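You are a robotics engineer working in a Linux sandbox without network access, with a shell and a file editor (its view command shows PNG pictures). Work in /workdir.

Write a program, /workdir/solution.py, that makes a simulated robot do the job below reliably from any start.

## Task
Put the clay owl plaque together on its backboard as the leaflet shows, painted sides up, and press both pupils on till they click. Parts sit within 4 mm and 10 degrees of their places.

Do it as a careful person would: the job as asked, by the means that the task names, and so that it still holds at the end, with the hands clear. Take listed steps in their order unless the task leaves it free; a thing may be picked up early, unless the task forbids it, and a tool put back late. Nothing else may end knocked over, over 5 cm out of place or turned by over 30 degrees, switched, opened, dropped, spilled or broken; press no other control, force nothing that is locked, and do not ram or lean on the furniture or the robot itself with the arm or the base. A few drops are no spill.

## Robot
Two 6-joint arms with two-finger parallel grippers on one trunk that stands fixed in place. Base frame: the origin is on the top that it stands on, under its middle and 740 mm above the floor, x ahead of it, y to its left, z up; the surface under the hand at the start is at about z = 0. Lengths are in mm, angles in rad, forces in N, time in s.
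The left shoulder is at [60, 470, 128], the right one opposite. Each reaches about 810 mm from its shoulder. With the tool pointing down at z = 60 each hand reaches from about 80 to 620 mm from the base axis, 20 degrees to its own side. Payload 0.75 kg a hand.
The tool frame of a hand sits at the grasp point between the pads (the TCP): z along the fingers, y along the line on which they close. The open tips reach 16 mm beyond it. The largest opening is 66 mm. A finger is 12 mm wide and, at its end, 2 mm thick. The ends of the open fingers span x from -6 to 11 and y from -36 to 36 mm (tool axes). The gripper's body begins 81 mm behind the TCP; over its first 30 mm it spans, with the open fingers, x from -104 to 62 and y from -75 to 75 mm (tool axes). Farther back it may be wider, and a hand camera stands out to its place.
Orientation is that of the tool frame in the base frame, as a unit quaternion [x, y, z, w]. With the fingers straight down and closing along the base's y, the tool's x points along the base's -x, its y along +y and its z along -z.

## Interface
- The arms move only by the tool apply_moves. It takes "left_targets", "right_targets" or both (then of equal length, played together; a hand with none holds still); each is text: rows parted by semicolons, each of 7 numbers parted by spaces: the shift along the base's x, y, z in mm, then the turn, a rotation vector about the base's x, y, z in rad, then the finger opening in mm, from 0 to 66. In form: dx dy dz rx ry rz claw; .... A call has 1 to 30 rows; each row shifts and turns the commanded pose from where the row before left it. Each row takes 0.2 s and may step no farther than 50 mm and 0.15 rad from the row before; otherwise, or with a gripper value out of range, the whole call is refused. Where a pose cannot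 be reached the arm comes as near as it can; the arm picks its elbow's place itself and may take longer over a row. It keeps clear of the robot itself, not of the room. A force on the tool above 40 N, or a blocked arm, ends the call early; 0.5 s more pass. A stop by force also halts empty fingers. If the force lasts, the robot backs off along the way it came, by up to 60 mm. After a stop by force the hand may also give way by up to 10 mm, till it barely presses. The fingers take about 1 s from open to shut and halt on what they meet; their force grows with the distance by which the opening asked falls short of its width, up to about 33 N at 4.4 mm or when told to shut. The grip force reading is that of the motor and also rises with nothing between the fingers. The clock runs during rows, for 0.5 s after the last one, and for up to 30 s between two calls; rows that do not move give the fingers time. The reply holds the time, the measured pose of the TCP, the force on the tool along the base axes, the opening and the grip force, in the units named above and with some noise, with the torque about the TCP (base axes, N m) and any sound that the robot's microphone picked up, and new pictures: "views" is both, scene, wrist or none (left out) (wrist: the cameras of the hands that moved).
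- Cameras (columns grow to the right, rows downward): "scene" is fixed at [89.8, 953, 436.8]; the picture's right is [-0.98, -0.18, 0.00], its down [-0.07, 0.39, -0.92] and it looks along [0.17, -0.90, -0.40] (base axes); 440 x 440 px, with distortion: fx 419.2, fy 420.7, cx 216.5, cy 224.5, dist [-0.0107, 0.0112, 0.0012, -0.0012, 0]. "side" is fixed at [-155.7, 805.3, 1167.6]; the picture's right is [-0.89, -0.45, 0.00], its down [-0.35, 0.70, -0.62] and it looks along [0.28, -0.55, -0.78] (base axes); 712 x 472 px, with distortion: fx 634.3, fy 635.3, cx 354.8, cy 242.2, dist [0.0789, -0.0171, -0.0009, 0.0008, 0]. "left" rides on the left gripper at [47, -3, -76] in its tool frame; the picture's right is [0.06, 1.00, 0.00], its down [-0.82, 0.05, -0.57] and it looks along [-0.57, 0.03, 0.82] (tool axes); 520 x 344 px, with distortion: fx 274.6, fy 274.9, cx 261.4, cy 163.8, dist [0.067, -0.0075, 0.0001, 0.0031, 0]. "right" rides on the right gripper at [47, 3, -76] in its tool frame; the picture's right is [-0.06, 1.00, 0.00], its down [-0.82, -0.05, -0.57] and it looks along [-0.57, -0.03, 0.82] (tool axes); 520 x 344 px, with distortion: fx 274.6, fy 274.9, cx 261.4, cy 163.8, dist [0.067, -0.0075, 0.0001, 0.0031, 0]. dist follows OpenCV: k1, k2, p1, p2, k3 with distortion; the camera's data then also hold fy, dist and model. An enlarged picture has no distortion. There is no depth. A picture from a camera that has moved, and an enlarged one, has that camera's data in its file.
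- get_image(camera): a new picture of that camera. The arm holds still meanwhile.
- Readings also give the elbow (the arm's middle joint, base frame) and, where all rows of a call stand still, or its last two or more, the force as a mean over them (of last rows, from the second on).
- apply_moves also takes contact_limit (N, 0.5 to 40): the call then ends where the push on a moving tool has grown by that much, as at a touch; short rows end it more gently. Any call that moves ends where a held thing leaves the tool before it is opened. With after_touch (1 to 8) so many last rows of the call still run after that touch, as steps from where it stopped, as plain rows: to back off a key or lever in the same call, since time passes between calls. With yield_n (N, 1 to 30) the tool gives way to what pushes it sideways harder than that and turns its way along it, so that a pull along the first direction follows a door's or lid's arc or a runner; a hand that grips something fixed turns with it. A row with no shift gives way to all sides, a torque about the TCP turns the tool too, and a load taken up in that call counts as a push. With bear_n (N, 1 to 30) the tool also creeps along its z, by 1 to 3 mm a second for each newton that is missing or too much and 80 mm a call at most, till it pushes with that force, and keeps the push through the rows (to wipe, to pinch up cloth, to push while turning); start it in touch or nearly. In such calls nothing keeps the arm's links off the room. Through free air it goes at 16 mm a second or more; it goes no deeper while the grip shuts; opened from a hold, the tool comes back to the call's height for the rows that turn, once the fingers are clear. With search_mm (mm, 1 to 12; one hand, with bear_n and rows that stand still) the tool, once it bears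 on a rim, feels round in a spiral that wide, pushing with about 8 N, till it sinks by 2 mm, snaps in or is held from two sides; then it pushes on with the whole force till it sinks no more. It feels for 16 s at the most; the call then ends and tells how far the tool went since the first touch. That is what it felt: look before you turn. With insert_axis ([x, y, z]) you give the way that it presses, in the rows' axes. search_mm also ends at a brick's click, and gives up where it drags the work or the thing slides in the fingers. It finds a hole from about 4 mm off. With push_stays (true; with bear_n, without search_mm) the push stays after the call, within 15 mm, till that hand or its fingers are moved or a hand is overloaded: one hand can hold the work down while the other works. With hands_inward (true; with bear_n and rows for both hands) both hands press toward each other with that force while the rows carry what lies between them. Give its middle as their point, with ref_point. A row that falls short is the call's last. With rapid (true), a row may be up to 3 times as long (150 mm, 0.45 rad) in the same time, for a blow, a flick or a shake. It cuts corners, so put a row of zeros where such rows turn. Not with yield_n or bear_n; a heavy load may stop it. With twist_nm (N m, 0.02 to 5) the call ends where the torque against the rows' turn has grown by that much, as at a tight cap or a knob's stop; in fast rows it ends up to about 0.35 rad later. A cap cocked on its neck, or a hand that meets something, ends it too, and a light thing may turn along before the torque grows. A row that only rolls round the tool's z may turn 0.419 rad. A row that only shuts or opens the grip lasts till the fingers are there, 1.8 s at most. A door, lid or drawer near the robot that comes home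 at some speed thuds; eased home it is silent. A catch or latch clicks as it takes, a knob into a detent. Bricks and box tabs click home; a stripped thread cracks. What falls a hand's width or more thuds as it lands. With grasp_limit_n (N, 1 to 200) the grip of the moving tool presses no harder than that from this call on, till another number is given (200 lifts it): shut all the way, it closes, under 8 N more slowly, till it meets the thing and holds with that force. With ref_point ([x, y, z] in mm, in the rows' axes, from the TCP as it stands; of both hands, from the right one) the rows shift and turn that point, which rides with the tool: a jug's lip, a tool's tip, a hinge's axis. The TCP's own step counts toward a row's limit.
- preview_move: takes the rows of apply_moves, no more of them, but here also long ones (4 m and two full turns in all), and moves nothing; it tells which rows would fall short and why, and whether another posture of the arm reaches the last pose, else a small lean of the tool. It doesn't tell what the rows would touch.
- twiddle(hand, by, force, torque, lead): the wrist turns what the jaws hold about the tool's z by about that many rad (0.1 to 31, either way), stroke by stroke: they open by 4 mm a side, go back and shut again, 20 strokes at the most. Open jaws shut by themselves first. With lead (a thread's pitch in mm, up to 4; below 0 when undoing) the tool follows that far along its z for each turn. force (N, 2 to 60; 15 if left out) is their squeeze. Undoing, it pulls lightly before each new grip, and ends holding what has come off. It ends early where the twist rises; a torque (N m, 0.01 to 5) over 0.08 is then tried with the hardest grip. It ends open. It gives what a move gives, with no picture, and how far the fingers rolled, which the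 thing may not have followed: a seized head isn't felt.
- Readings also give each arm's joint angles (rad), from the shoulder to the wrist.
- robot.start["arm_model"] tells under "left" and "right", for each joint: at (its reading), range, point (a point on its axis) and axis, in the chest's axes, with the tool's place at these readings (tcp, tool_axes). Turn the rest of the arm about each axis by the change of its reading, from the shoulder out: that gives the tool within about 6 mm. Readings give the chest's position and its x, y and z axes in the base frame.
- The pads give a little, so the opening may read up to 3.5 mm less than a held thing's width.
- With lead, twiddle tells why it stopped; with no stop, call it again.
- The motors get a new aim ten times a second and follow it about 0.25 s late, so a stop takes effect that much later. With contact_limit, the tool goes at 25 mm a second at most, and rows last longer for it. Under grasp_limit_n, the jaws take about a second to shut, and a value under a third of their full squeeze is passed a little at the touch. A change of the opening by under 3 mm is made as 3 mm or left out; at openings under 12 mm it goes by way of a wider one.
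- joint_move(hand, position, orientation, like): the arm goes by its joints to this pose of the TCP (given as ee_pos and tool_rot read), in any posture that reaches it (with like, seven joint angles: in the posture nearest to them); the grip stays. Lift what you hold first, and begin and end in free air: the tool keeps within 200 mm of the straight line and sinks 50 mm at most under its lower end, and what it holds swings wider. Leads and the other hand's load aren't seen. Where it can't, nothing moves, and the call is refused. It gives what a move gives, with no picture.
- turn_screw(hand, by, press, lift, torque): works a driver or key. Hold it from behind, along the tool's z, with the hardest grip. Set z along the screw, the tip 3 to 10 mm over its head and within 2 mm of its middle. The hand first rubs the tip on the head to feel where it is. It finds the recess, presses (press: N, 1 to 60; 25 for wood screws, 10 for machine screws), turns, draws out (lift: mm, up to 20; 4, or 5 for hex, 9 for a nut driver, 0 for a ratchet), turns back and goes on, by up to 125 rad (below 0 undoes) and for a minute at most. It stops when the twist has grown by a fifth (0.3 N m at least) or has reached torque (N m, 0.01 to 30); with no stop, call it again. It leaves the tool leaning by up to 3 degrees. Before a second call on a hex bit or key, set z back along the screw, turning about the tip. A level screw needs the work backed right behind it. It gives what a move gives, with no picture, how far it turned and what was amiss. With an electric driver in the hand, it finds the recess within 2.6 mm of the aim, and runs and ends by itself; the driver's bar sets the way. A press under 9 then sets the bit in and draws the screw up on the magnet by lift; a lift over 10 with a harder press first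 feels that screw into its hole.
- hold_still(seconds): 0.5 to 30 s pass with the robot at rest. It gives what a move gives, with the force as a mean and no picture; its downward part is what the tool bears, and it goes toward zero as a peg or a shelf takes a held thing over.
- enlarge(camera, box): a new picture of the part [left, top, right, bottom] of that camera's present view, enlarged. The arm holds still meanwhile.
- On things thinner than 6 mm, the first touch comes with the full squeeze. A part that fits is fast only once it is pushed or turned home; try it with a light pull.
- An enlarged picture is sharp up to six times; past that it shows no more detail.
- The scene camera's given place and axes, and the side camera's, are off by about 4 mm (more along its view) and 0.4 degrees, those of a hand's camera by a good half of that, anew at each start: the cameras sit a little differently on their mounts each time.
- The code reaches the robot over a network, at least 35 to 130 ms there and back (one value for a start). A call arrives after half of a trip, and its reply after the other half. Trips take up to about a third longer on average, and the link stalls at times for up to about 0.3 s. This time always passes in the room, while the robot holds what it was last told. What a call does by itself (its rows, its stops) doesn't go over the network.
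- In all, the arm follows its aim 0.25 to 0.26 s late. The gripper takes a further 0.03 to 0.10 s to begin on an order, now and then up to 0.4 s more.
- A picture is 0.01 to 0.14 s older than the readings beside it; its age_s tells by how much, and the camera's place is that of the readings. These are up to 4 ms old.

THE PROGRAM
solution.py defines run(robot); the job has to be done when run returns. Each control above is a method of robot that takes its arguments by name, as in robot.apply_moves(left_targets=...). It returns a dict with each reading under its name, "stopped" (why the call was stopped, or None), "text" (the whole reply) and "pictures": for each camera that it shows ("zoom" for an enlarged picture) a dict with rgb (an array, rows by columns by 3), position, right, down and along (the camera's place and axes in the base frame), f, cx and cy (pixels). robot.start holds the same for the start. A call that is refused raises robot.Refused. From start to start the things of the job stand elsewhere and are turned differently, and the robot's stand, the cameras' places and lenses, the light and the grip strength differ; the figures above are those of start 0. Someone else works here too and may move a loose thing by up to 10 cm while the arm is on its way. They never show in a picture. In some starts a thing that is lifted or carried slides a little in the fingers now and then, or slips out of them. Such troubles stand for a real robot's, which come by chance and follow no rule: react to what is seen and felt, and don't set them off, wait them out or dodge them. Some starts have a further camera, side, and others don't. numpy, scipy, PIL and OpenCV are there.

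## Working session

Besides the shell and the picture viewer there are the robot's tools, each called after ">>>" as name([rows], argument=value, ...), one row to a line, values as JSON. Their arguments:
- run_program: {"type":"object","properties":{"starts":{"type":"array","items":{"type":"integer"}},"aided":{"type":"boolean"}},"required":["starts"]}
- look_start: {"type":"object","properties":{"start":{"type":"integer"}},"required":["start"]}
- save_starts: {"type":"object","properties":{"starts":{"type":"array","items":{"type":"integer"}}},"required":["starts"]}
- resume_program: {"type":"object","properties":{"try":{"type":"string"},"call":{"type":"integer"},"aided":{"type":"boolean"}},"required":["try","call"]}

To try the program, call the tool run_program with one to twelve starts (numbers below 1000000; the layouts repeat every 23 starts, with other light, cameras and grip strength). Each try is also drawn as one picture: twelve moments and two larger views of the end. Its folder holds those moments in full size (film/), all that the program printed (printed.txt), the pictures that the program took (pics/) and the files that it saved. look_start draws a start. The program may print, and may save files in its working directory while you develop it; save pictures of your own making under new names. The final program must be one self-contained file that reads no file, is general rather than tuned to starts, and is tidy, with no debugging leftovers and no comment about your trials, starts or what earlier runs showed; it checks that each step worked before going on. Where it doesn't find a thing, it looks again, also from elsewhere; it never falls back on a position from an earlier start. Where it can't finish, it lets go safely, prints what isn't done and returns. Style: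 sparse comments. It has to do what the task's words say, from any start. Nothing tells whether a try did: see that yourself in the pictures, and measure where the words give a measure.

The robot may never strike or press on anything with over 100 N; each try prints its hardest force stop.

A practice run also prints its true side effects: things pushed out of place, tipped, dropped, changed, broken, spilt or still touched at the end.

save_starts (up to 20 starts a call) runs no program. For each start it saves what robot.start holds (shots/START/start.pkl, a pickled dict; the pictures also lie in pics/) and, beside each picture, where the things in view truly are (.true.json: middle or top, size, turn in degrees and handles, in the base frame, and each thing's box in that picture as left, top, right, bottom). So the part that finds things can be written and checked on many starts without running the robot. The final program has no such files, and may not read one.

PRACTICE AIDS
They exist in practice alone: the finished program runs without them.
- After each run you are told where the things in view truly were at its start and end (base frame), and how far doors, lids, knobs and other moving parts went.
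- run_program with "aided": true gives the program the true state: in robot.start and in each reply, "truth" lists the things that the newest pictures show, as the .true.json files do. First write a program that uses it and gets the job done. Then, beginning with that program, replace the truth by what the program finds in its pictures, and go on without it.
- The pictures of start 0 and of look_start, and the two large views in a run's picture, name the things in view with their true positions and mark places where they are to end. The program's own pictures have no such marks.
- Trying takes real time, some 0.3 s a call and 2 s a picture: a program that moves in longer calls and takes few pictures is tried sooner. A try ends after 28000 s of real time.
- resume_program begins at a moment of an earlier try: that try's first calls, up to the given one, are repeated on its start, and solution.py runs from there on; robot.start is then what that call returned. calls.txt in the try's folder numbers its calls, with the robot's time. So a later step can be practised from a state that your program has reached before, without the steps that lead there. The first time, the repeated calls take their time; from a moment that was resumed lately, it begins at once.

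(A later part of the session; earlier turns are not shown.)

```bash
cd /workdir && cat src/g_find.py
```

```text
# ---------------------------------------------------------------- finding things

SURE = 1.25


def table_tone(picture):
    """The commonest tone among the greenest parts of a picture."""
    tones = picture.tones[::4, ::4].reshape(-1, 3)
    tones = tones[tones[:, 0] > np.percentile(tones[:, 0], 90) - 0.45]
    green = -np.maximum(tones[:, 1], tones[:, 2] - 0.05)
    guess = np.median(tones[green >= np.percentile(green, 85)], 0)
    for _ in range(3):
        guess = np.median(tones[norm((tones - guess) * (0.3, 1, 1), axis=1) < 0.06], 0)
    return guess


def mismatch(tones, colour):
    """How unlike a colour these tones, taken relative to the table's, are."""
    expected = tone(colour) - tone(TABLE)
    width = 0.075 + 0.14 * norm(expected[..., 1:], axis=-1, keepdims=True)
    return norm((tones - expected) / np.where((True, False, False), 0.22, width), axis=-1)


def likeness(tones, colour):
    return np.clip(1.6 - 0.55 * mismatch(tones, colour), 0, 1)


def grown(mask, cells):
    return cv2.dilate(mask.astype(np.uint8), cv2.getStructuringElement(cv2.MORPH_ELLIPSE, (2 * cells + 1,) * 2)) > 0


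def upended(picture, piece, others):
    """Whether the marks that a picture shows, or lacks, tell that a piece is the other way up than its pose says."""
    L, ridges = piece.local(picture), []
    camera = inv(L)[:3, 3]
    level = piece.kind.top * (camera[2] > 0)
    across, along = np.meshgrid(np.linspace(-1.4, 1.4, 15), (-0.4, 0, 0.4))
    for x, y, z, dx, dy in piece.kind.marks:
        X = apply(L, np.dstack([x + across * dx - along * dy, y + across * dy + along * dx, level + 0 * along]))
        uv = picture.pixels(X)
        if picture.holds(uv, 2).all() and norm(uv[1, 12] - uv[1, 7]) > 2.3 and abs(camera[2]) > 0.45 * norm(X[1, 7]):
            if not cast([piece] + others, picture, unit(X[1, 2:13:5]))[1].any():
                line = lookup(picture.tones, uv)[..., 0].mean(0)
                a, b = line[5:10] - line[:5], line[5:10] - line[10:]
                ridges.append(np.max(np.minimum(abs(a), abs(b)) * (a * b > 0)))
    return bool(ridges) and (max(ridges) < 0.025 if z == level else min(ridges) > 0.04)


@functools.cache
def stencils(kind):
    """For each yaw, weights over the kind's outline and over a border round it."""
    table = []
    for yaw in np.linspace(0, 2 * PI, 1 if kind.round else int(np.clip(kind.span * 1.3, 36, 90)), endpoint=False):
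        inner = kind.stencil(yaw, CELL).T.copy()
        border = cv2.dilate(inner, cv2.getStructuringElement(cv2.MORPH_ELLIPSE, (9, 9))) - inner
        table.append((yaw, inner / inner.sum(), border / border.sum()))
    return table


class Chart:
    """A picture laid out on the level of the tops of things that lie on floor; tones are relative to the table's."""

    def __init__(self, picture, table, hand, known, floor=0.0):
        z = floor + 10
        X = apply(inv(picture.T), np.dstack([GRID, np.full(GRID.shape[:2], z)]))
        uv = picture.pixels(X).astype(np.float32)

        def under(bodies, margin):
            mask = grown(picture.cover(bodies), margin).astype(np.uint8)
            return cv2.remap(mask, uv, None, cv2.INTER_NEAREST) > 0

        self.floor, self.camera, self.tones = floor, picture.T[:3, 3], lookup(picture.tones, uv) - table
        self.seen = picture.holds(uv, 3) & (X[..., 2] > 30) & ~under(hand, 4)
        self.seen &= norm(X, axis=-1) < 2.4 * (picture.T[2, 3] - z)
        hue = norm(self.tones[..., 1:], axis=-1)
        self.table = self.seen & (hue < 0.075) & (abs(self.tones[..., 0] + 0.1) < 0.27)
        self.odd = self.seen & ~self.table & ~under(known, 2)

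    def likeness(self, kind):
        like = np.zeros(self.odd.shape, np.float32)
        like[self.odd] = likeness(self.tones[self.odd], kind.colour)
        return like

    def guesses(self, kind, whole=True):
        """Scores and poses at which patches of the kind's colour fit its outline."""
        like, found, half = self.likeness(kind), [], len(stencils(kind)[0][1]) // 2
        mask = cv2.morphologyEx((like > 0.5).astype(np.uint8), cv2.MORPH_OPEN, np.ones((2, 2), np.uint8))
        for y, x, h, w, cells in cv2.connectedComponentsWithStats(mask)[2][1:]:
            if not (0.55 if whole else 0.08) < cells * CELL ** 2 / kind.area < 5:
                continue
            inset, slack = np.minimum(half, (w // 2, h // 2)), half // 5 + 2 if whole else half * 2 // 3
            a, b = (x, y) + inset - half - slack, (x + w, y + h) - inset + half + slack + 1
            ids = np.ix_(*[np.clip(np.arange(a[i], b[i]), 0, like.shape[i] - 1) for i in (0, 1)])
            table, best = self.table[ids].astype(np.float32), []
            for yaw, inner, border in stencils(kind):
                score = (cv2.matchTemplate(like[ids] - table, inner, cv2.TM_CCORR)
                         + cv2.matchTemplate(table / 2 - like[ids], border, cv2.TM_CCORR))
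                i, j = np.unravel_index(score.argmax(), score.shape)
                seen = self.seen[ids][i:i + len(inner), j:j + len(inner)]
                spot = GRID[0, 0] + (a + (i, j) + half) * CELL
                spot += (self.camera[:2] - spot) * (kind.top - 10) / (self.camera[2] - self.floor - 10)
                T = flat(*spot, yaw, self.floor) @ flat(*-kind.centre)
                best.append((score.max() / 1.5, T, not whole or np.sum(border * seen) > 0.88))
            scores = np.array([score for score, _, _ in best])
            peaks = np.nonzero((scores >= np.roll(scores, 1)) & (scores >= np.roll(scores, -1)))[0]
            found += [best[i][:2] for i in peaks[np.argsort(-scores[peaks])][:4]
                      if scores[i] > scores.max() - 0.1 and best[i][2]]
        return found

    def pieces(self, picture, kinds, others, own=ON_TABLE):
        """The pieces whose edges bear out a guess."""
        eye, rivals, found = Body(None, picture.T @ inv(picture.lens)), [], []
        guesses = [(score, Piece(kind, T, own)) for kind in kinds for score, T in self.guesses(kind) if score > 0.4]
        for score, piece in guesses:
            near = [s for s, p in guesses if norm(p.place - piece.place) < 0.5 * piece.kind.span]
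            if score > max(near) - 0.25:
                hiding = [Body(b.model, b.T, carried=b.carried, measured=False) for b in others
                          if b.carried or norm(b.T[:2, 3] - piece.place) < b.model.radius + piece.kind.span + 40]
                fit(picture, eye, [piece] + hiding, np.eye(1), (4, 2.5))
                piece.merit = score / 2 + piece.support
                if piece.seen(0.72, 15) and not upended(picture, piece, hiding):
                    rivals.append(piece)
        for piece in sorted(rivals, key=lambda p: -p.merit):
            if all(norm(p.place - piece.place) > 0.45 * max(p.kind.span, piece.kind.span) for p in found):
                found.append(piece)
        return found


def find_stray(picture, table, kind, hand, known, place, guess):
    """A piece that has fallen near a place, any way up and maybe onto the known things; guess is a likely pose."""
    eye, tries = Body(None, picture.T @ inv(picture.lens)), []
    backdrop = hand + [Body(b.model, b.T, measured=False) for b in known]
    alike = [b for b in known if norm(tone(b.kind.colour) - tone(kind.colour)) < 0.2]
    middle, ground = pose((*kind.centre, kind.top / 2)), Relief.of(known, place, 0, 260, 1.0)
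    sizes = [(0, 24), (0.35, 6), (0.65, 3)] + [(1.1, 3), (PI / 2, 2)] * bool(kind.span < 20)
    leans = [middle @ pose(R=rot(size * rot_z(a)[:, 0])) @ inv(middle) for size, step in sizes for a in HEADINGS[::step]]
    flip = middle @ pose(R=rot_y(PI)) @ inv(middle)
    pixels = np.moveaxis(np.mgrid[:picture.size[0]:2, :picture.size[1]:2], 0, -1).reshape(-1, 2)
    _, owner, colours = cast(backdrop, picture, picture.rays(pixels))
    tones = picture.tones[pixels[:, 1], pixels[:, 0]] - table
    plain = (owner < 0) | (owner >= len(hand))
    own = np.minimum(mismatch(tones, kind.colour), mismatch(tones, 0.6 * np.array(kind.colour)))
    gain = np.clip(mismatch(tones, colours) - own, -2, 2)

    def judge(piece):
        """A penalty if the piece can't lie so or hasn't its colour, and how much better it explains the picture."""
        gaps = np.minimum(*(ground.gaps(apply(piece.T, kind.sole + z * UP)) for z in (0, kind.top)))
        uv = picture.pixels(apply(piece.local(picture), np.vstack([kind.sole + z * UP for z in (3, 9)])))
        ids = (uv[picture.holds(uv, 2)] / 2).round().astype(int) @ ((picture.size[1] + 1) // 2, 1)
        ids = ids[plain[ids]]
        if len(ids) < 0.4 * len(uv):
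            return -5, 0
        flaws = (np.percentile(gaps, 12) + 2) / 4, (6 - gaps.min()) / 8, 1.7 - own[ids].mean(), gain[ids].mean() + 0.1
        return np.minimum(0, flaws).sum(), gain[ids].mean()

    def pattern(piece):
        """How well its holes and faces agree with the light and dark within its outline."""
        v, u = np.nonzero(cv2.erode(picture.cover([piece]), np.ones((3, 3), np.uint8)))
        rendered = tone(cast([piece] + backdrop, picture, picture.rays(np.c_[u, v]))[2])[:, 0]
        a, b = (x - x.sum() / max(len(x), 1) for x in (rendered, picture.tones[v, u, 0]))
        return a @ b / (norm(a) * norm(b) + 0.1)

    def refine(piece, reaches, sweep):
        fit(picture, eye, [piece] + backdrop, np.eye(1), reaches, sweep)
        piece.merit = ((piece.support - 0.45) * piece.edges ** 0.5 + np.dot(judge(piece), (2, 1))
                       - lean_of(piece.T) / 3 - 3 * upended(picture, piece, backdrop))
        return piece

    floors, yaws = ((), HEADINGS) if on_edge(guess) else ((3, 20, 38), (0,))
    for floor, left_out in itertools.product(floors, (alike, []) if alike else ([],)):
        for score, T in Chart(picture, table, hand, left_out, floor).guesses(kind, whole=False):
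            for lean in leans:
                piece = Piece(kind, T @ lean, 2 * FREE)
                piece.merit = 3 * score + np.dot(judge(piece), (0.3, 1.5)) - norm(piece.place - place) / 100
                tries.append(piece)
    tries += [refine(Piece(kind, guess @ middle @ flat(0, 0, yaw) @ inv(middle), FREE), (8, 4), 8) for yaw in yaws]
    for count, reaches, sweep in ((120, (8, 4), 6), (30, (8, 4, 3), 0), (12, (5, 3, 2.5), 0), (4, (4, 2.5), 0)):
        tries = sorted(tries, key=lambda p: -p.merit)[:count]
        tries += [Piece(kind, p.T @ flip, p.own) for p in tries if count < 100]
        tries = [refine(p, reaches, sweep) for p in tries]
    best = max(tries, key=lambda p: p.merit + 4 * pattern(p))
    say("  stray?", best.place.round(), int(best.T[2, 3]), round(lean_of(best.T) / DEG), best.T[:3, 2].round(1), int(best.edges), round(float(best.support), 2), np.round(judge(best), 2), [(round(p.merit,1),round(float(pattern(p)),2)) for p in (best,refine(Piece(kind,best.T@flip,FREE),(4,2.5),0))])
    if best.seen(0.7 if on_edge(guess) else 0.8, 20) and judge(best)[0] > -0.4:
        best.own, best.merit = FREE, SURE + 0.1
        return best


class Relief:
    """Heights over a grid."""

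    def __init__(self, origin, cell, heights):
        self.origin, self.cell, self.heights = origin, cell, heights

    @classmethod
    def of(cls, bodies, centre, margin, half=160, cell=0.4):
        relief = cls(centre[:2] - half, cell, np.zeros((int(2 * half / cell),) * 2, np.float32))
        for corners in sorted((apply(b.T, c) for b in bodies for c in b.model.convex), key=lambda c: c[:, 2].max()):
            relief.fill(corners, corners[:, 2].max())
        return relief.widened(margin)

    def fill(self, corners, height):
        hull = cv2.convexHull(((corners[:, 1::-1] - self.origin[::-1]) / self.cell).round().astype(np.int32))
        cv2.fillConvexPoly(self.heights, hull, float(height))

    def widened(self, margin):
        disc = cv2.getStructuringElement(cv2.MORPH_ELLIPSE, (2 * round(margin / self.cell) + 1,) * 2)
        return Relief(self.origin, self.cell, cv2.dilate(self.heights, disc))

    def gaps(self, points):
        """How far the points are above it."""
        i, j = np.clip(((points[:, :2] - self.origin) / self.cell + 0.5).astype(int), 0,
                       np.array(self.heights.shape) - 1).T
        return points[:, 2] - self.heights[i, j]

    def gap(self, points):
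        return self.gaps(points).min()


class Room:
    """What has been seen of the table, and what rises from it: the robot's stand, the leaflet, the wall."""

    STEP = 4
    SPOTS = GRID[::STEP, ::STEP]

    def __init__(self):
        self.bare, self.taken, self.hint = np.zeros((3,) + self.SPOTS.shape[:2], bool)
        self.looked = np.zeros(self.SPOTS.shape[:2])
        self.shape()

    def note(self, chart, kinds):
        def coarse(mask):
            return cv2.blur(mask.astype(np.float32), (self.STEP, self.STEP))[::self.STEP, ::self.STEP] > 0.7

        seen = coarse(chart.seen)
        self.bare |= coarse(chart.seen & ~chart.odd)
        self.taken |= coarse(chart.odd)
        self.hint[seen] = coarse(sum((chart.likeness(kind) > 0.5 for kind in kinds), chart.odd * 0) > 0)[seen]
        self.looked += np.minimum(cv2.distanceTransform(seen.astype(np.uint8), cv2.DIST_L2, 3) / 5, 1)
        self.shape()

    def shape(self):
        x, y = np.moveaxis(self.SPOTS, -1, 0)
        solid = (self.taken & ~self.bare).astype(np.uint8)
        leaflet = cv2.morphologyEx(solid * (x > 480), cv2.MORPH_OPEN, np.ones((3, 25), np.uint8))
        heights = np.minimum(np.maximum.accumulate(leaflet, 0).cumsum(0) * 2 * CELL * self.STEP, 290)
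        self.wall = y[0, np.sum(self.bare & (x > 170), 0) >= 6].min(initial=-530) - 3
        heights[y < self.wall] = 600
        for *centre, radius, height in ((0, 0, 54, 70), (60, 470, 112, 70), (60, -470, 112, 70)):
            heights = np.maximum(heights, height * (norm(self.SPOTS - centre, axis=-1) < radius))
        self.relief = Relief(self.SPOTS[0, 0], CELL * self.STEP, heights.astype(np.float32))
        self.near, self.far = self.relief.widened(6), self.relief.widened(24)

    def wanted(self):
        """How much a look at each spot promises."""
        x, y = np.moveaxis(self.SPOTS, -1, 0)
        likely = (self.near.heights == 0) * (x > 25) * (0.1 + (x < 660) * (y > -590) * (y < 520))
        return likely * (0.15 ** self.looked + 25 * self.hint * 0.35 ** self.looked)

    def forget(self, place, radius):
        self.looked[norm(self.SPOTS - place, axis=-1) < radius] = -0.7
```

```bash
cd /workdir && cat src/f_room.py src/h_plan.py
```

```text
# ---------------------------------------------------------------- what stands where

CELL = 1.5
GRID = np.stack(np.meshgrid(np.arange(0, 800, CELL), np.arange(-700, 620, CELL), indexing="ij"), -1)
ARM_DOUBT = np.r_[np.array([0.7, 0.7, 0.7, 3, 3, 3]) * DEG, 3, 3, 3]
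ON_TABLE, ON_PEGS = spread(8, 0.1, 0.1, 6), spread(0.4, 0.03, 0.05, 1)
NEAR_SEAT, FREE = spread(1.5, 3, 3, 3), spread(4, 4, 6, 6)
FINGERS = finger_models()


class Piece(Body):
    def __init__(self, kind, T, own=ON_TABLE):
        super().__init__(kind.model, T, own)
        self.kind, self.merit, self.tries = kind, 0.0, 0

    @property
    def place(self):
        return apply(self.T, (*self.kind.centre, 5))[:2]


class Bench:
    """The arms' errors and the places of the board and the pieces, all refined by every picture."""

    def __init__(self, robot):
        self.arms = [Arm(robot, "left"), Arm(robot, "right")]
        self.doubt = np.diag(np.r_[ARM_DOUBT, ARM_DOUBT, 1, 1, 1] ** 2)
        self.board, self.loose, self.mounted = None, [], []

    @property
    def plaque(self):
        return [self.board] + self.mounted if self.board else []

    def hand(self, arm):
        half = (arm.opening + 1.5 * bool(arm.held)) / 2
        fingers = [Body(model, pose((0, side * half, 0)), carried=True, measured=False)
                   for model, side in zip(FINGERS, (1, -1))]
        return fingers + ([arm.held] if arm.held else [])

    def calibrate(self, arm, picture):
        """Finds how the camera truly sits over the open fingers."""
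        tips = Body(fingertips(arm.opening), np.eye(4), spread(3, 3, 0.3, 0.3), carried=True)
        fit(picture, Body(None, arm.tool), [tips], np.eye(1), (8, 4, 2.5, 2), 16)
        if tips.seen(0.75):
            arm.lens = picture.lens = inv(tips.T) @ arm.lens
            arm.calibrated = True
        picture.T = arm.tool @ arm.lens

    def loosen_board(self, shift, degrees):
        self.doubt[18:, 18:] += np.diag([shift, shift, degrees * DEG]) ** 2

    def eye(self, arm):
        basis, first = np.zeros((6, 21)), 9 * self.arms.index(arm)
        basis[:, first:first + 9] = np.c_[arm.jacobian(), np.eye(6, 3)]
        return Body(None, arm.tool, basis=basis)

    def with_board(self, point):
        return np.c_[np.zeros((6, 18)), np.eye(6, 2), np.r_[np.cross(UP, point - self.board.T[:3, 3]), UP]]

    def blur(self, arm, picture):
        """By how many pixels the board's expected place in a picture is in doubt."""
        eye, point = self.eye(arm), picture.T[:3, 3] + picture.T[:3, 2] * picture.T[2, 3] / -picture.T[2, 2]
        moves = eye.basis[:3] + np.cross(eye.basis[3:].T, point - eye.T[:3, 3]).T - self.with_board(point)[:3]
        return np.sqrt(np.trace(moves @ self.doubt @ moves.T)) * picture.f[0] / norm(point - picture.T[:3, 3])

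    def trial(self, arm, picture, bodies, slack=0.0):
        """Fits copies of the bodies, searching slack pixels farther than the doubt calls for."""
        copies = [copy.copy(b) for b in bodies]
        for body, original in zip(copies, bodies):
            if original in self.plaque:
                body.basis = self.with_board(body.T[:3, 3])
        picture.T = arm.tool @ arm.lens
        sweep = 2 * round(min(1.3 * self.blur(arm, picture) + slack / 2 + 2, 22))
        reaches = [r for r in (14, 8) if r < sweep / 2] + [5, 3, 2.5]
        step, doubt = fit(picture, self.eye(arm), copies, self.doubt, reaches, sweep)
        return dict(zip(bodies, copies)), step, doubt

    def accept(self, arm, picture, fitted, step, doubt):
        self.doubt = doubt
        for i, each in enumerate(self.arms):
            each.errors = each.errors + step[9 * i:9 * i + 9]
        picture.T = arm.tool @ arm.lens
        for body, result in fitted.items():
            body.edges, body.support = result.edges, result.support
            if result.seen(0.5, 15) or body is self.board:
                body.T = result.T
            elif result.basis is not None:
                body.T = nudged(body.T, result.basis @ step)

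    def drift(self, arm):
        """The errors change a little with the posture."""
        share = 0.012 + 0.06 * min(1, norm((arm.q - arm.last_look)[:5]))
        i = np.arange(9) + 9 * self.arms.index(arm)
        self.doubt[i, i] += (share * np.r_[np.array([1, 1, 1, 2, 2, 2]) * DEG, 12, 12, 12]) ** 2
        arm.last_look = arm.q

    def update(self, arm, picture, slack=0.0):
        """Refines everything from a picture; returns the things that it fails to show where they should be."""
        bodies, missing, supports = self.plaque + self.loose + self.hand(arm), [], {}
        for _ in range(2):
            fitted, step, doubt = self.trial(arm, picture, bodies, slack)
            absent = [b for b in bodies if fitted[b].edges >= 25 and fitted[b].support < 0.4]
            if self.board in absent:
                absent = list(set(absent + self.mounted))
            if not absent:
                break
            missing += absent
            supports.update({b: min(fitted[b].support, 0.4) for b in absent})
            bodies = [b for b in bodies if b not in absent]
        self.accept(arm, picture, fitted, step, doubt)
        for body in missing:
            body.support = supports[body]
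        return missing


# ---------------------------------------------------------------- planning

NEVER = np.inf
TILTS = np.array([0, 10, -10, 20, -20, 30, -30]) * DEG
STEEP = np.outer(np.arange(40, 151, 10), (1, -1)).ravel() * DEG
HEADINGS = np.arange(24) * PI / 12
STANDOFF = pose((22, 0, -55))
HOVER = 67.0
SLACK = 5.0
Plan = collections.namedtuple("Plan", "cost piece grasp opening spot")


class Grasp:
    """A way to hold a piece: the tool's pose in the piece's frame, with the fingertips some height over its sole."""

    def __init__(self, arm, kind, grip, heading, tilt, height):
        x, y, _, self.width, *extra = grip
        turned = aimed(0, 0, 0, heading, tilt)
        pad, low = (turned @ PADS)[:3, 3], apply(turned, blade(16))[:, 2].min()
        self.hold = pose((x - pad[0], y - pad[1], height - low)) @ turned
        self.arm, self.kind, self.tilt = arm, kind, tilt
        self.effort = 1.5 * (tilt / 0.35) ** 2 + 0.03 * norm((x, y) - kind.centre) + sum(extra) + 1.5 * (height - 2)


def grasps(arms, piece, tilts=TILTS):
    kind, heights = piece.kind, (2, 5) if piece.own is FREE else (2,)
    return [Grasp(arm, kind, grip, heading, tilt, height)
            for arm, grip, tilt, height in itertools.product(arms, kind.grips, tilts, heights)
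            for heading in (HEADINGS if kind.round else (grip[2] - PI / 2, grip[2] + PI / 2))]


class Planner:
    def __init__(self, bench, room):
        self.bench, self.room, self.failed = bench, room, []

    def relief(self, place, margin, without=None):
        things = [b for b in self.bench.plaque + self.bench.loose
                  if b is not without and norm(b.T[:2, 3] - place[:2]) < b.model.radius + 150]
        return Relief.of(things, place, margin)

    def overview(self, without=None):
        """A coarse relief of all the things, with a wide margin."""
        things = [b for b in self.bench.plaque + self.bench.loose if b is not without]
        return Relief.of(things, np.array([300, 0]), 18, 800, 4.0)

    def posture(self, arm, tools):
        """The cost of standing at these poses: for a stretched arm, and for passing near the room's fixtures."""
        cost = 0.0
        for T in tools:
            if arm.strain(T, self.room.wall):
                return NEVER
            q = arm.needed(T)
            points = apply(T, hand_points(40)[::3])
            if self.room.near.gap(points) < -1:
                return NEVER
            cost = max(cost, 35 * max(0, 1.05 - q[2]) ** 2 + 4 * max(0, abs(q[5]) - 2.6) + 2 * max(0, abs(q[3]) - 0.7)
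                       + 3 * (self.room.far.gap(points) < -1) + max(0, 14 - arm.leeway(q)))
        return cost + 7 * sum(a is arm and norm(between(T, tools[0]) / spread(7, 30, 7, 12)) < 1 for a, T in self.failed)

    def taking(self, grasp, T, relief):
        """The cost of taking up a piece that lies at T, and the opening to come in with."""
        tool = T @ grasp.hold
        cost = self.posture(grasp.arm, (tool, tool @ STANDOFF, raised(tool, 40)))
        if cost < NEVER:
            for extra, price in ((20, 0), (14, 0.5), (9, 2), (6, 5)):
                opening = min(round(grasp.width + extra), WIDE)
                if relief is None or relief.gap(apply(tool, hand_points(opening))) > -0.5:
                    return cost + price + grasp.effort, opening
        return NEVER, WIDE

    def drop(self, hold, width, T, relief):
        """How far above T a piece has to be let go for the fingers to stay clear."""
        points = np.vstack([finger_points(round(width + extra)) for extra in (0, SLACK)])
        return max(0.0, -relief.gap(apply(T @ hold, points)))

    def setting(self, arm, hold, width, T, relief):
        """The cost of setting a piece at T."""
        cost = self.posture(arm, (T @ hold, raised(T, max(HOVER - T[2, 3], 15)) @ hold))
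        drop = self.drop(hold, width, T, relief) if cost < NEVER and relief else 0
        return cost + (drop / 5) ** 2 if drop < 13 else NEVER

    def seating(self, arm, kind, hold, width, T, relief):
        """The least cost of setting a piece on its seat, and the pose for it; a round piece may be turned."""
        poses = [T @ flat(0, 0, yaw) for yaw in (HEADINGS if kind.round else (0,))]
        return min(((self.setting(arm, hold, width, P, relief), P) for P in poses), key=lambda c: c[0])

    def choose(self, piece, T):
        """The best grasp, its opening, and where to set the piece down for the other hand if no grasp does it all."""
        options = grasps(self.bench.arms, piece)
        here, there = self.relief(piece.place, 2, piece), self.relief(T[:3, 3], 0.8, piece)
        take, opening = np.array([self.taking(g, piece.T, here) for g in options]).T
        costs = {}
        for g in options:
            key = (g.arm, g.tilt, round(g.hold[2, 3], 1)) if piece.kind.round else g
            if key not in costs:
                costs[key] = self.seating(g.arm, g.kind, g.hold, g.width, T, there)[0]
            costs[g] = costs[key]
        seat = np.array([costs[g] for g in options])
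        i, spot = np.argmin(take + seat), None
        cost = take[i] + seat[i]
        if cost > 12:
            first, second = np.argsort(take)[:8], np.argsort(seat + [g.effort for g in options])[:8]
            for S in self.clearings(piece):
                there = [(take[j] + self.setting(options[j].arm, options[j].hold, 0, S, None), j) for j in first]
                if min(there)[0] + 8 < cost:
                    total = 8 + min(there)[0] + min(self.taking(options[j], S, None)[0] + seat[j] for j in second)
                    if total < cost:
                        cost, i, spot = total, min(there)[1], S
        if cost > 24 and lean_of(piece.T) > 0.55:
            return self.righting(piece, here)
        return Plan(cost, piece, options[i], opening[i], spot)

    def righting(self, piece, relief):
        """The plan for a toppled piece: to take it from above and set it down as level as the wrist allows."""
        overview, plans = self.overview(piece), [Plan(NEVER, piece, None, None, None)]
        options = [(*self.taking(g, piece.T, relief), g) for g in grasps(self.bench.arms, piece, STEEP)
                   if overview.gap(apply(piece.T @ g.hold, BULK)) > 9]
        for sign in (1, -1):
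            for take, opening, g in sorted((o for o in options if o[2].tilt * sign > 0), key=lambda o: o[0])[:3]:
                cost, spot = self.resting(g.arm, piece, g.hold, piece.place)
                plans.append(Plan((take - g.effort + cost) / 10, piece, g, opening, spot))
                say("  righting", round(take - g.effort, 1), round(cost, 1), round(g.tilt / DEG), spot is not None and round(lean_of(spot) / DEG), round(lean_of(piece.T @ g.hold @ DOWN) / DEG))
        return min(plans, key=lambda plan: plan.cost)

    def resting(self, arm, piece, hold, near):
        """The cost and pose of setting a piece on a free part of the table, leaning if the arm can't turn it level."""
        overview, tilt, options = self.overview(piece), lean_of(hold @ DOWN), [(NEVER, None)]
        for S, lean in itertools.product(self.clearings(piece), np.arange(max(0, tilt - 1.25), tilt + 0.1, 0.12)):
            T = S @ pose(R=rot(lean * unit(np.cross(UP, hold[:3, 2]))))
            T = raised(T, -apply(T, piece.model.corners)[:, 2].min())
            if overview.gap(apply(T @ hold, BULK)) > 9:
                cost = self.setting(arm, hold, 0, T, None) + 2 * (tilt - lean) ** 2 + 20 * lean
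                options.append((cost + norm(T[:2, 3] - near) / 100, T))
        return min(options, key=lambda o: o[0])

    def touches(self, piece, T):
        """Costs, arms and tool poses for putting the shut fingertips on the middle of a piece at T."""
        relief, options = self.relief(T[:3, 3], 1, piece), []
        for arm, heading, tilt in itertools.product(self.bench.arms, HEADINGS, TILTS):
            tool = aimed(0, 0, 0, heading, tilt)
            tip = min(apply(tool, blade(16)), key=lambda p: p[2]) if tilt else apply(tool, TIP)
            tool = pose(apply(T, (*piece.kind.centre, piece.kind.top * (T[2, 2] > 0))) - tip) @ tool
            if relief.gap(apply(tool, finger_points(0))) > 0:
                options.append((self.posture(arm, (tool, tool @ STANDOFF)) + (tilt / 0.35) ** 2, arm, tool))
        return sorted(options, key=lambda o: o[0])

    def pressing(self, pupil):
        """The arm and tool pose for putting the fingertips on a pupil's dome."""
        options = []
        for arm, heading, tilt in itertools.product(self.bench.arms, HEADINGS, TILTS[:5]):
            tool = aimed(0, 0, 0, heading, tilt)
            tool = pose(apply(pupil.T, (0, 0, 4)) - apply(tool, TIP + 8 * UP)) @ tool
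            change = 1 if arm.parked else 0.2 * abs(arm.needed(tool)[5] - arm.q[5])
            options.append((self.posture(arm, (tool, tool @ STANDOFF)) + (tilt / 0.17) ** 2 + change, arm, tool))
        return min(options, key=lambda o: o[0])[1:]

    def shift(self, piece):
        """A short free way along which to slide a piece that can't be taken up as it lies, and what it leads to."""
        ground, relief, ways = self.relief(piece.place, 0, piece), self.relief(piece.place, 3, piece), []
        sole = apply(piece.T, piece.kind.sole)
        options = grasps(self.bench.arms, piece, TILTS[[0, 3, 4]])
        for length, heading in itertools.product((20, 35, 55, 80), HEADINGS[::2]):
            way = length * rot_z(yaw_of(self.bench.board.T) + heading)[:, 0]
            passed = np.vstack([sole + t * way for t in np.linspace(0.1, 1, 10)])
            if min(ground.gap(passed), self.room.relief.gap(passed)) > min(0, ground.gap(sole)) - 2:
                T = flat(*piece.place + way[:2], yaw_of(piece.T)) @ flat(*-piece.kind.centre)
                under = -ground.gaps(apply(T, piece.kind.sole))
                cost = min(40, *(self.taking(g, raised(T, under.max()), relief)[0] for g in options))
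                ways.append((cost + length / 15 + 12 * np.mean(under < under.max() - 1), way))
        return min(ways, key=lambda w: w[0], default=(NEVER, None))

    def vantages(self, place, normal=UP):
        """Arms and poses that show a place from three sides, best along a normal."""
        options, chosen = [], []
        for arm, heading, tilt in itertools.product(self.bench.arms, HEADINGS[::2], (-0.5, -0.25, 0, 0.25)):
            T = aimed(0, 0, 0, heading, tilt)
            T = pose((*place, 25) - apply(T, (-80, 0, 90))) @ T
            if T[2, 3] > 90:
                slant = 1 - abs((T @ arm.lens)[:3, 2] @ normal)
                options.append((self.posture(arm, [T]) + 2 * arm.parked + 8 * slant, arm, T))
        for cost, arm, T in sorted(options, key=lambda o: o[0]):
            if cost < NEVER and all(abs(wrap(heading_of(T) - heading_of(P))) > 1 for _, P in chosen):
                chosen.append((arm, T))
        return chosen[:3]

    def clearings(self, piece):
        """Poses for a piece on the freest parts of the table's middle."""
        relief = Relief(self.room.near.origin, self.room.near.cell, self.room.near.heights + ~self.room.bare)
        for body in self.bench.plaque + self.bench.loose:
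            for corners in body.model.convex if body is not piece else ():
                relief.fill(apply(body.T, corners), 1)
        space = cv2.distanceTransform((relief.heights == 0).astype(np.uint8), cv2.DIST_L2, 5) * relief.cell
        x, y = np.moveaxis(Room.SPOTS, -1, 0)
        appeal = np.where((space > piece.kind.span + 14) & (x > 90) & (x < 480), 2000 - abs(y) + space / 2, 0)
        for _ in range(12):
            if appeal.max() > 0:
                spot = Room.SPOTS[np.unravel_index(appeal.argmax(), appeal.shape)]
                appeal[norm(Room.SPOTS - spot, axis=-1) < 45] = 0
                yield from (flat(*spot, yaw) @ flat(*-piece.kind.centre) for yaw in HEADINGS[::2])

    def headroom(self, arm, poses):
        """How far to raise each pose so that the held piece would pass over everything even if it tipped."""
        if not arm.held:
            return np.zeros(len(poses))
        relief = self.overview()
        relief.heights = np.maximum(relief.heights, 10)
        sole = apply(inv(PADS) @ arm.held.T, arm.held.kind.sole[::5])
        points = apply(PADS, np.vstack([sole @ rot_y(tip * DEG) for tip in (-32, 32)]))
        return np.maximum(0, [4 - relief.gap(apply(T, points)) for T in poses])

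    def highest(self, arm, T, lift):
        """The pose T raised by as much of lift as the arm reaches."""
        return next((raised(T, z) for z in np.arange(lift, 0, -4) if not arm.strain(raised(T, z), self.room.wall)), T)

    def route(self, arm, goal):
        """Poses from the tool to the goal that hop over what is in the way."""
        relief = Relief(self.room.relief.origin, self.room.relief.cell, np.zeros_like(self.room.relief.heights) + 22)
        if self.bench.board:
            relief.fill(apply(self.bench.board.T, self.bench.board.model.corners), 56)
        for corners in (apply(p.T, p.model.corners) for p in self.bench.loose if p.own is FREE):
            relief.fill(corners, max(corners[:, 2].max(), 56))
        relief.heights = np.maximum(relief.widened(12).heights, self.room.near.heights)
        points = hand_points(WIDE)[::3]
        if arm.held:
            points = np.vstack([points, apply(arm.held.T, arm.held.model.points[::15])])
        start, routes = arm.tool, []
        for via in ((), (300, 220), (260, 120), (360, 320), (220, 260)):
            stops = [start, goal]
            if via:
                middle = arm.leg(start, goal)
                middle = middle[len(middle) // 2]
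                stops.insert(1, pose((via[0], via[1] * arm.sign, middle[2, 3]), middle[:3, :3]))
            poses = [start] + [T for A, B in zip(stops, stops[1:]) for T in arm.leg(A, B)]
            way = np.r_[0, np.cumsum(norm(np.diff([T[:2, 3] for T in poses], axis=0), axis=1) + 4)]
            ramps = 0.5 * np.maximum(abs(way[:, None] - way) - 25, 0)
            lifts = np.max(np.maximum(0, [9 - relief.gap(apply(T, points)) for T in poses]) - ramps, axis=1)
            extras = np.max(self.headroom(arm, poses) - ramps, axis=1) - lifts
            poses = [self.highest(arm, raised(T, lift), extra) for T, lift, extra in zip(poses, lifts, extras)]
            strain = sum(arm.strain(T, self.room.wall) for T in poses[2:-1])
            routes.append((100 * strain + max(0, lifts.max() - 70), len(routes), poses))
            if routes[-1][0] == 0:
                break
        poses = min(routes)[2]
        up = arm.leg(start, poses[0], 16) if poses[0][2, 3] > start[2, 3] + 1 else []
        down = arm.leg(poses[-1], goal, 16) if poses[-1][2, 3] > goal[2, 3] + 1 else []
        return up + poses[1:] + down
```

```bash
cd /workdir && cat src/dev.py src/x3.py src/x4.py st.py && cat src/e_arm.py
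```

```text
import pickle, time as _time, traceback, io, base64, zlib
np.set_printoptions(suppress=True,linewidth=200)
_out=[];_R=[]
def say(*w):
    if not _out: _out.append(open('say.txt','w'))
    print(_R[0].n if _R else '',*w,file=_out[0],flush=True)
class Logged:
    """development wrapper: records every call"""
    def __init__(s, robot):
        s._r=robot; s.start=robot.start; s.Refused=robot.Refused; s.n=0; _R.append(s)
        s.f=open('log.pkl','wb'); s._dump('start',{},robot.start)
    def _dump(s,name,kw,r):
        d={k:v for k,v in r.items() if k!='pictures'}
        d['pictures']={c:{k:v for k,v in p.items() if k!='rgb'} for c,p in (r.get('pictures') or {}).items()}
        pickle.dump((s.n,name,kw,d,_time.time()),s.f); s.f.flush()
    def __getattr__(s,name):
        fn=getattr(s._r,name)
        def call(**kw):
            s.n+=1
            r=fn(**kw); s._dump(name,kw,r); return r
        return call
_update=Bench.update;_looks=[]
def _upd(s,arm,picture,*a,**k):
    if not _looks: _looks.append(open('looks.pkl','wb'))
    def state(): return [(b.kind.name,b.T,b.own,w,int(b.edges),float(b.support)) for w,l in(('board',[s.board]),('mounted',s.mounted),('loose',s.loose),('held',[arm.held])) for b in l if b]
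    before=state(),s.doubt.copy(),[x.errors for x in s.arms];r=_update(s,arm,picture,*a,**k)
    pickle.dump((arm.robot.n,arm.side,arm.lens,picture.T,before,state(),a,getattr(arm,'table_tone',None)),_looks[0]);_looks[0].flush();return r
Bench.update=_upd
def _freeze(job):
    kinds={s.kind.name:s.kind for s in job.seats};kinds['backboard']=job.backboard
    ids={id(k):('kind',n) for n,k in kinds.items()}|{id(k.model):('model',n) for n,k in kinds.items()}
    ids|={id(job.arms[0].robot):('robot',0),id(job.outlooks):('list',0)}|{id(a.reply):('list',0) for a in job.arms}
    class P(pickle.Pickler):
        def persistent_id(s,o):
            if isinstance(o,type) and globals().get(o.__name__) is o: return ('class',o.__name__)
            return ids.get(id(o))
        def reducer_override(s,o):
            if globals().get(type(o).__name__) is type(o): return object.__new__,(type(o),),vars(o)
            return NotImplemented
    f=io.BytesIO();P(f).dump(job);return zlib.compress(f.getvalue())
def _thaw(data,robot):
    kinds={s.kind.name:s.kind for st in leaflet_steps() for s in st};kinds['backboard']=backboard()
    class U(pickle.Unpickler):
        def persistent_load(s,p): return {'class':globals().get,'kind':kinds.get,'model':lambda n:kinds[n].model,'robot':lambda n:robot,'list':lambda n:[]}[p[0]](p[1])
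    return U(io.BytesIO(zlib.decompress(data))).load()
_fill=Job.fill;_ck={}
def _f(s,seat):
    _ck[_R[0].n]=_freeze(s);pickle.dump(_ck,open('ck.pkl','wb'));say('== seat',s.seats.index(seat),seat.kind.name,'t',s.active.reply and s.active.reply['time'])
    return _fill(s,seat)
Job.fill=_f
CK=None
def resumed(job):
    for seat in job.seats:
        if not job.done(seat): job.fill(seat)
    job.park(job.arms)
_run=run
def run(robot):
    robot=Logged(robot)
    try:
        if CK:
            job=_thaw(base64.b85decode(CK),robot)
            for a in job.arms:
                p=Picture(CAM|{'rgb':np.zeros((344,520,3))});p.lens=a.lens;o,a.opening=a.opening,66;job.map_outlooks(a,p);a.opening=o
            resumed(job)
        else: _run(robot)
    except Exception as e: say(traceback.format_exc());print('CRASH',repr(e))
CAM=dict(f=274.6,fy=274.9,cx=261.4,cy=163.8,dist=[0.067,-0.0075,0.0001,0.0031,0],position=[0,0,0],right=[1,0,0],down=[0,1,0],along=[0,0,1])
# forced drops over the board
_insert=Job.insert;_dropped=set();_rng=[]
def _ins(s,arm,seat,place):
    if not _rng: _rng.append(np.random.default_rng(int(abs(s.bench.board.T[0,3]*100))))
    r=_rng[0];i=s.seats.index(seat)
    if i not in _dropped:
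        _dropped.add(i)
        if r.random()<0.6:
            T=place();a=r.uniform(0,2*PI);way=rot_z(a)[:,0]
            tool=pose(way*r.uniform(25,70))@raised(T,HOVER-T[2,3])@inv(arm.held.T)
            tool=s.planner.highest(arm,tool,*s.planner.headroom(arm,[tool]))
            if s.planner.posture(arm,[tool])<NEVER:
                s.go(arm,tool);s.check_hold(arm);arm.grip(WIDE);s.lift(arm,20);arm.grip(0);arm.grip(0);raise Halted('forced drop')
    return _insert(s,arm,seat,place)
Job.insert=_ins
_fill2=Job.insist
Job.insist=lambda s,what,step,done,tries:_fill2(s,what,step,done,min(tries,20))
# resume just after a forced drop
def resumed(job):
    seat=next(s for s in job.seats if not job.done(s))
    for a in job.arms:
        a.note(a.robot.start);a.aim,a.synced,a.held=a.reading,False,None
        a.parked=norm(a.reading[:2,3]-(290,430*a.sign))<40
    job.active=next(a for a in job.arms if not a.parked)
    for p in job.bench.loose[:]:
        if p.kind is seat.kind and (GONE is None or norm(p.place-GONE)<30): job.bench.loose.remove(p);job.room.forget(p.place,40)
    for p in job.bench.loose: p.own=ON_TABLE
    job.fallen=job.active.reading[:2,3]
    job.fill(seat)
    job.park(job.arms)
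GONE=None
# summary of runs: only what is out of the ordinary
import sys,re,numpy as np
for d in sys.argv[1:]:
    print('##',d);seat='';tries=0;out=[];prev=None
    def put(l):
        global prev
        k=re.sub(r'^\d+','',l)
        if k!=prev: print('  ',l[:130])
        prev=k
    for l in open(d+'/say.txt'):
        l=' '.join(l.split());n=l.split()[0] if l else ''
        if '== seat' in l: seat=' '.join(l.split()[4:-2]);tries=0;continue
        m=re.match(r'(\d+) (hold|seated|sunk \w+ drop \S+) \[(.*)\] (\S+) ?([\d.]*)',l)
        if m:
            v=np.array(m[3].split(),float);nv=np.linalg.norm
            if m[2]=='hold' and (nv(v[:3])>2 or nv(v[3:])>6 or float(m[5])<0.75): put(f'{l} {seat}')
            if m[2]=='seated' and (nv(v[:2])>1.7 or abs(v[2])>(3 if seat=='pupil' else 1.6) or nv(v[3:5])>3 or float(m[5])<0.65): put(f'{l} {seat}')
            if m[2][:4]=='sunk':
                tries+=1
                if 'False' in l and v[2]-float(m[2].split()[-1])>3: put(f'{l} {seat}')
        elif re.search('SETBACK|dropped|drag|stray|Traceback|Error|hunt|pulse|adopt|tumble',l): put(f'{l[:90]} | {seat}')


# ---------------------------------------------------------------- the arms

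UPPER, BEND, FORE, WRIST = 305.9, 0.1974, 300.0, 199.7
LIMITS = np.array([[-2.9, -1.7, 0.62, -2.9, 0.3, -2.9], [2.9, 1.12, 3.0, 2.9, 2.1, 2.9]])
DOWN = pose(R=np.diag([-1.0, 1, -1]))
WIDE = 66.0
STIFFNESS = 118e3  # of a joint, N mm / rad

# The robot keeps these balls (x, y, z, radius) round its hands off these posts (x, y, radius, height) of its stand.
BALLS = np.array([(-77, 0, -107, 46), (24, 0, -86, 46)]
                 + [ball for s in (1, -1) for ball in ((-2, 57 * s, -90, 42), (1, 37 * s, -34, 42))])
POSTS = np.array([(0, 0, 31, 65), (-13, 0, 0, 400)]
                 + [(60, y, *size) for y in (470, -470) for size in ((97, 73), (9, 220))])


def aimed(x, y, z, heading, tilt=0.0):
    """The tool pointing down, its camera looking toward heading and its fingers leaning that way by tilt."""
    return flat(x, y, heading, z) @ pose(R=rot_y(-tilt)) @ DOWN


def heading_of(T):
    return np.arctan2(-T[0, 1], T[1, 1])


def blend(A, B, t, turn=0.0):
    """The pose at the share t of the way from A to B, turning about the vertical by turn."""
    rest = rotvec(rot_z(-turn) @ B[:3, :3] @ A[:3, :3].T)
    return pose(A[:3, 3] + t * (B[:3, 3] - A[:3, 3]), rot_z(t * turn) @ rot(t * rest) @ A[:3, :3])


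class Halted(Exception):
    """A move was cut short."""


class Arm:
    """One arm. It learns how far its readings are off (errors) and how far its joints trail their aim (lag)."""

    def __init__(self, robot, side):
        self.robot, self.side = robot, side
        self.sign = 1 if side == "left" else -1
        self.shoulder = np.array([60, 470 * self.sign, 128.0])
        self.errors, self.lag = np.zeros(9), np.zeros(6)
        self.play = np.array([-0.025, 0.0])  # the shoulder's lag as it lifts and as it lowers
        self.slack = 0.0  # where the first joint's aim stands within its play
        self.claw, self.held, self.free_push, self.clicks, self.parked = WIDE, None, 5.0, 0, False
        self.note(robot.start)
        self.aim, self.synced = self.reading, False
        self.lens = inv(self.reading) @ Picture(robot.start["pictures"][side]).T
        self.table_tone, self.last_look, self.calibrated = None, self.q, False

    def forward(self, q):
        base = rot_z(q[0])
        fore = base @ rot_y(q[1] + q[2])
        R = fore @ rot_z(q[3]) @ rot_y(q[4]) @ rot_z(q[5])
        return pose(self.shoulder + UPPER * (base @ rot_y(q[1] + BEND))[:, 2] + FORE * fore[:, 2] + WRIST * R[:, 2], R)

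    def joints(self, T):
        w = T[:3, 3] - WRIST * T[:3, 2] - self.shoulder
        d, base, lean = norm(w), np.arctan2(w[1], w[0]), np.arctan2(np.hypot(w[0], w[1]), w[2])
        upper = lean - np.arccos(min(1, (UPPER ** 2 + d * d - FORE ** 2) / (2 * UPPER * d)))
        fore = lean + np.arccos(np.clip((FORE ** 2 + d * d - UPPER ** 2) / (2 * FORE * d), -1, 1))
        M = (rot_z(base) @ rot_y(fore)).T @ T[:3, :3]
        return np.array([base, upper - BEND, fore - upper + BEND, np.arctan2(M[1, 2], M[0, 2]),
                         np.arccos(np.clip(M[2, 2], -1, 1)), np.arctan2(M[2, 1], -M[2, 0])])

    def jacobian(self):
        T = self.forward(self.q)
        return np.array([between(T, self.forward(self.q + step)) for step in np.eye(6) * 1e-5]).T * 1e5

    @property
    def tool(self):
        return pose(self.errors[6:]) @ self.forward(self.q + self.errors[:6])

    def needed(self, T):
        """The joint readings at which the tool is truly at T."""
        return self.joints(pose(-self.errors[6:]) @ T) - self.errors[:6]

    def leeway(self, q):
        """How far the hand is from the robot's own stand."""
        middles = apply(self.forward(q), BALLS[:, :3])[:, None]
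        beside, above = norm(middles[..., :2] - POSTS[:, :2], axis=2) - POSTS[:, 2], middles[..., 2] - POSTS[:, 3]
        return (np.hypot(np.maximum(beside, 0), np.maximum(above, 0)) - BALLS[:, 3:]).min()

    def strain(self, T, wall):
        """How far the arm would be past its limits, in its stand, or with its elbow in the wall on the right."""
        q = self.needed(T)
        elbow = self.shoulder[1] + (rot_z(q[0]) @ rot_y(q[1]) @ (-20, 0, 300))[1] - 25 * abs(np.cos(q[0]))
        return (np.maximum(0, np.maximum(LIMITS[0] - q, q - LIMITS[1])).sum()
                + (max(0, 2 - self.leeway(q)) + max(0, wall + 3 - elbow)) / 300)

    def note(self, reply):
        turn = Rotation.from_quat(reply[self.side + "_tool_rot"]).as_matrix()
        self.reading = pose(reply[self.side + "_ee_pos"], turn)
        self.q, self.opening = self.joints(self.reading), reply[self.side + "_grip_width"]
        self.push = reply.get(self.side + "_mean force", reply[self.side + "_contact_force"])[2]
        self.clicks += any(sound in str(reply.get("heard")) for sound in ("snap", "click"))
        self.reply = reply

    def picture(self):
        self.send([self.aim], views="wrist")
        picture = Picture(self.reply["pictures"][self.side])
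        picture.lens, picture.T = self.lens, self.tool @ self.lens
        return picture

    def send(self, aims, **options):
        rows = []
        for aim in aims:
            step = between(self.aim, aim)
            n = int(max(norm(step[:3]) / 48, norm(step[3:]) / 0.148)) + 1
            rows += [" ".join(f"{v:.6f}" for v in (*step / n, self.claw))] * n
            self.aim = aim
        for i in range(0, len(rows), 30):
            reply = self.robot.apply_moves(**{self.side + "_targets": ";".join(rows[i:i + 30])}, **options)
            self.note(reply)
            if reply["stopped"] or "out of reach" in reply["text"]:
                self.aim, self.synced = self.reading, False
                raise Halted(reply["stopped"] or "out of reach")

    def sync(self):
        """Sets the aim to a known pose; only in free air."""
        if not self.synced:
            aim = self.forward(self.q + self.lag + np.eye(6)[1] * self.play.mean())
            try:
                self.note(self.robot.joint_move(hand=self.side, position=aim[:3, 3].tolist(),
                                                orientation=Rotation.from_matrix(aim[:3, :3]).as_quat().tolist()))
                self.aim, self.synced = aim, True
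            except self.robot.Refused:
                pass

    def grip(self, opening):
        self.claw = float(np.clip(opening, 0, WIDE))
        self.send([self.aim] * 2)

    def leg(self, A, B, pace=32.0):
        """Poses from A to B, one a row, turning the way that the last joint can."""
        change = self.needed(B) - self.needed(A)
        turn = change[0] - change[5] + wrap(heading_of(B) - heading_of(A) - change[0] + change[5])
        lean = norm(rotvec(rot_z(-turn) @ B[:3, :3] @ A[:3, :3].T))
        n = int(max(norm(B[:3, 3] - A[:3, 3]) / pace, np.hypot(turn, lean) / 0.125)) + 3
        speeds = np.minimum(np.minimum(np.arange(1, n + 1), np.arange(n, 0, -1)), 3)
        return [blend(A, B, t, turn) for t in np.cumsum(speeds) / speeds.sum()]

    def follow(self, start, poses, lead):
        """Aims the joints by lead ahead of the poses, the shoulder across its play wherever it turns back."""
        angle, aims, run, before, twist = start[1], [], 0.0, self.q[0], self.joints(self.aim)[0]
        for T in poses:
            goal = self.needed(T)
            change = goal[1] - angle
            if abs(change) > 0.003:
                lead[1] = max(lead[1], self.play[1]) if change > 0 else min(lead[1], self.play[0])
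                angle, run = goal[1], change + run * (change * run > 0)
            aims.append(self.forward(goal + lead))
        self.send(aims + aims[-1:] * 2)
        self.slack = np.clip(self.slack + self.joints(self.aim)[0] - twist - self.q[0] + before, -0.002, 0.002)
        return run

    def learn(self, run, sunk):
        lag = self.joints(self.aim) - self.q
        if sunk > 4:
            self.free_push = self.push
        if abs(run) > 0.008:
            self.play[int(run > 0)] += 0.6 * np.clip(lag[1] - self.play[int(run > 0)], -0.02, 0.02)
            self.play[int(run < 0)] = self.play[int(run > 0)] - np.sign(run) * max(np.diff(self.play)[0], 0.015)
        self.lag += 0.25 * (np.clip(lag, -0.03, 0.03) - self.lag) * (1, 0, 1, 1, 1, 1)

    def glide(self, poses):
        lead = self.lag + np.eye(6)[1] * np.clip(self.joints(self.aim)[1] - self.q[1], *self.play)
        self.learn(self.follow(self.q, poses, lead), poses[-min(4, len(poses))][2, 3] - poses[-1][2, 3])

    def nudge(self, step):
        """Moves the aim by as much as moves the tool by this step."""
        n, start = int(norm(step[:3]) / 6) + 1, self.tool
        poses = [nudged(start, step * (i + 1) / n) for i in range(n)]
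        lead, swing = self.joints(self.aim) - self.q, self.needed(poses[-1])[0] - self.q[0]
        lead[0] += 0.002 * np.sign(swing) * (abs(swing) > 0.0008) - self.slack
        self.follow(self.q, poses, lead)

    def bear(self, force):
        """Sets the aim deeper such that the soft joints push straight down by this much more."""
        self.send([self.forward(self.joints(self.aim) - force * self.jacobian()[2] / STIFFNESS)] * 3)

    def wipe(self, way, force):
        """Bears on what is under the fingertips and takes them along a way."""
        n = int(norm(way) / 5) + 1
        self.send([self.aim] * 8 + [pose(way * (i + 1) / n) @ self.aim for i in range(n)], bear_n=force)
        self.aim, self.synced = self.reading, False

    def steer(self, target):
        """One correcting move in free air; what is within the joints' scatter is left."""
        miss, angle, height = between(self.tool, target), self.q[1], self.tool[2, 3]
        self.nudge(miss - np.clip(miss, -spread(0.1, 0.1, 0.25, 0.1), spread(0.1, 0.1, 0.25, 0.1)))
        self.learn(self.q[1] - angle, height - self.tool[2, 3])
```

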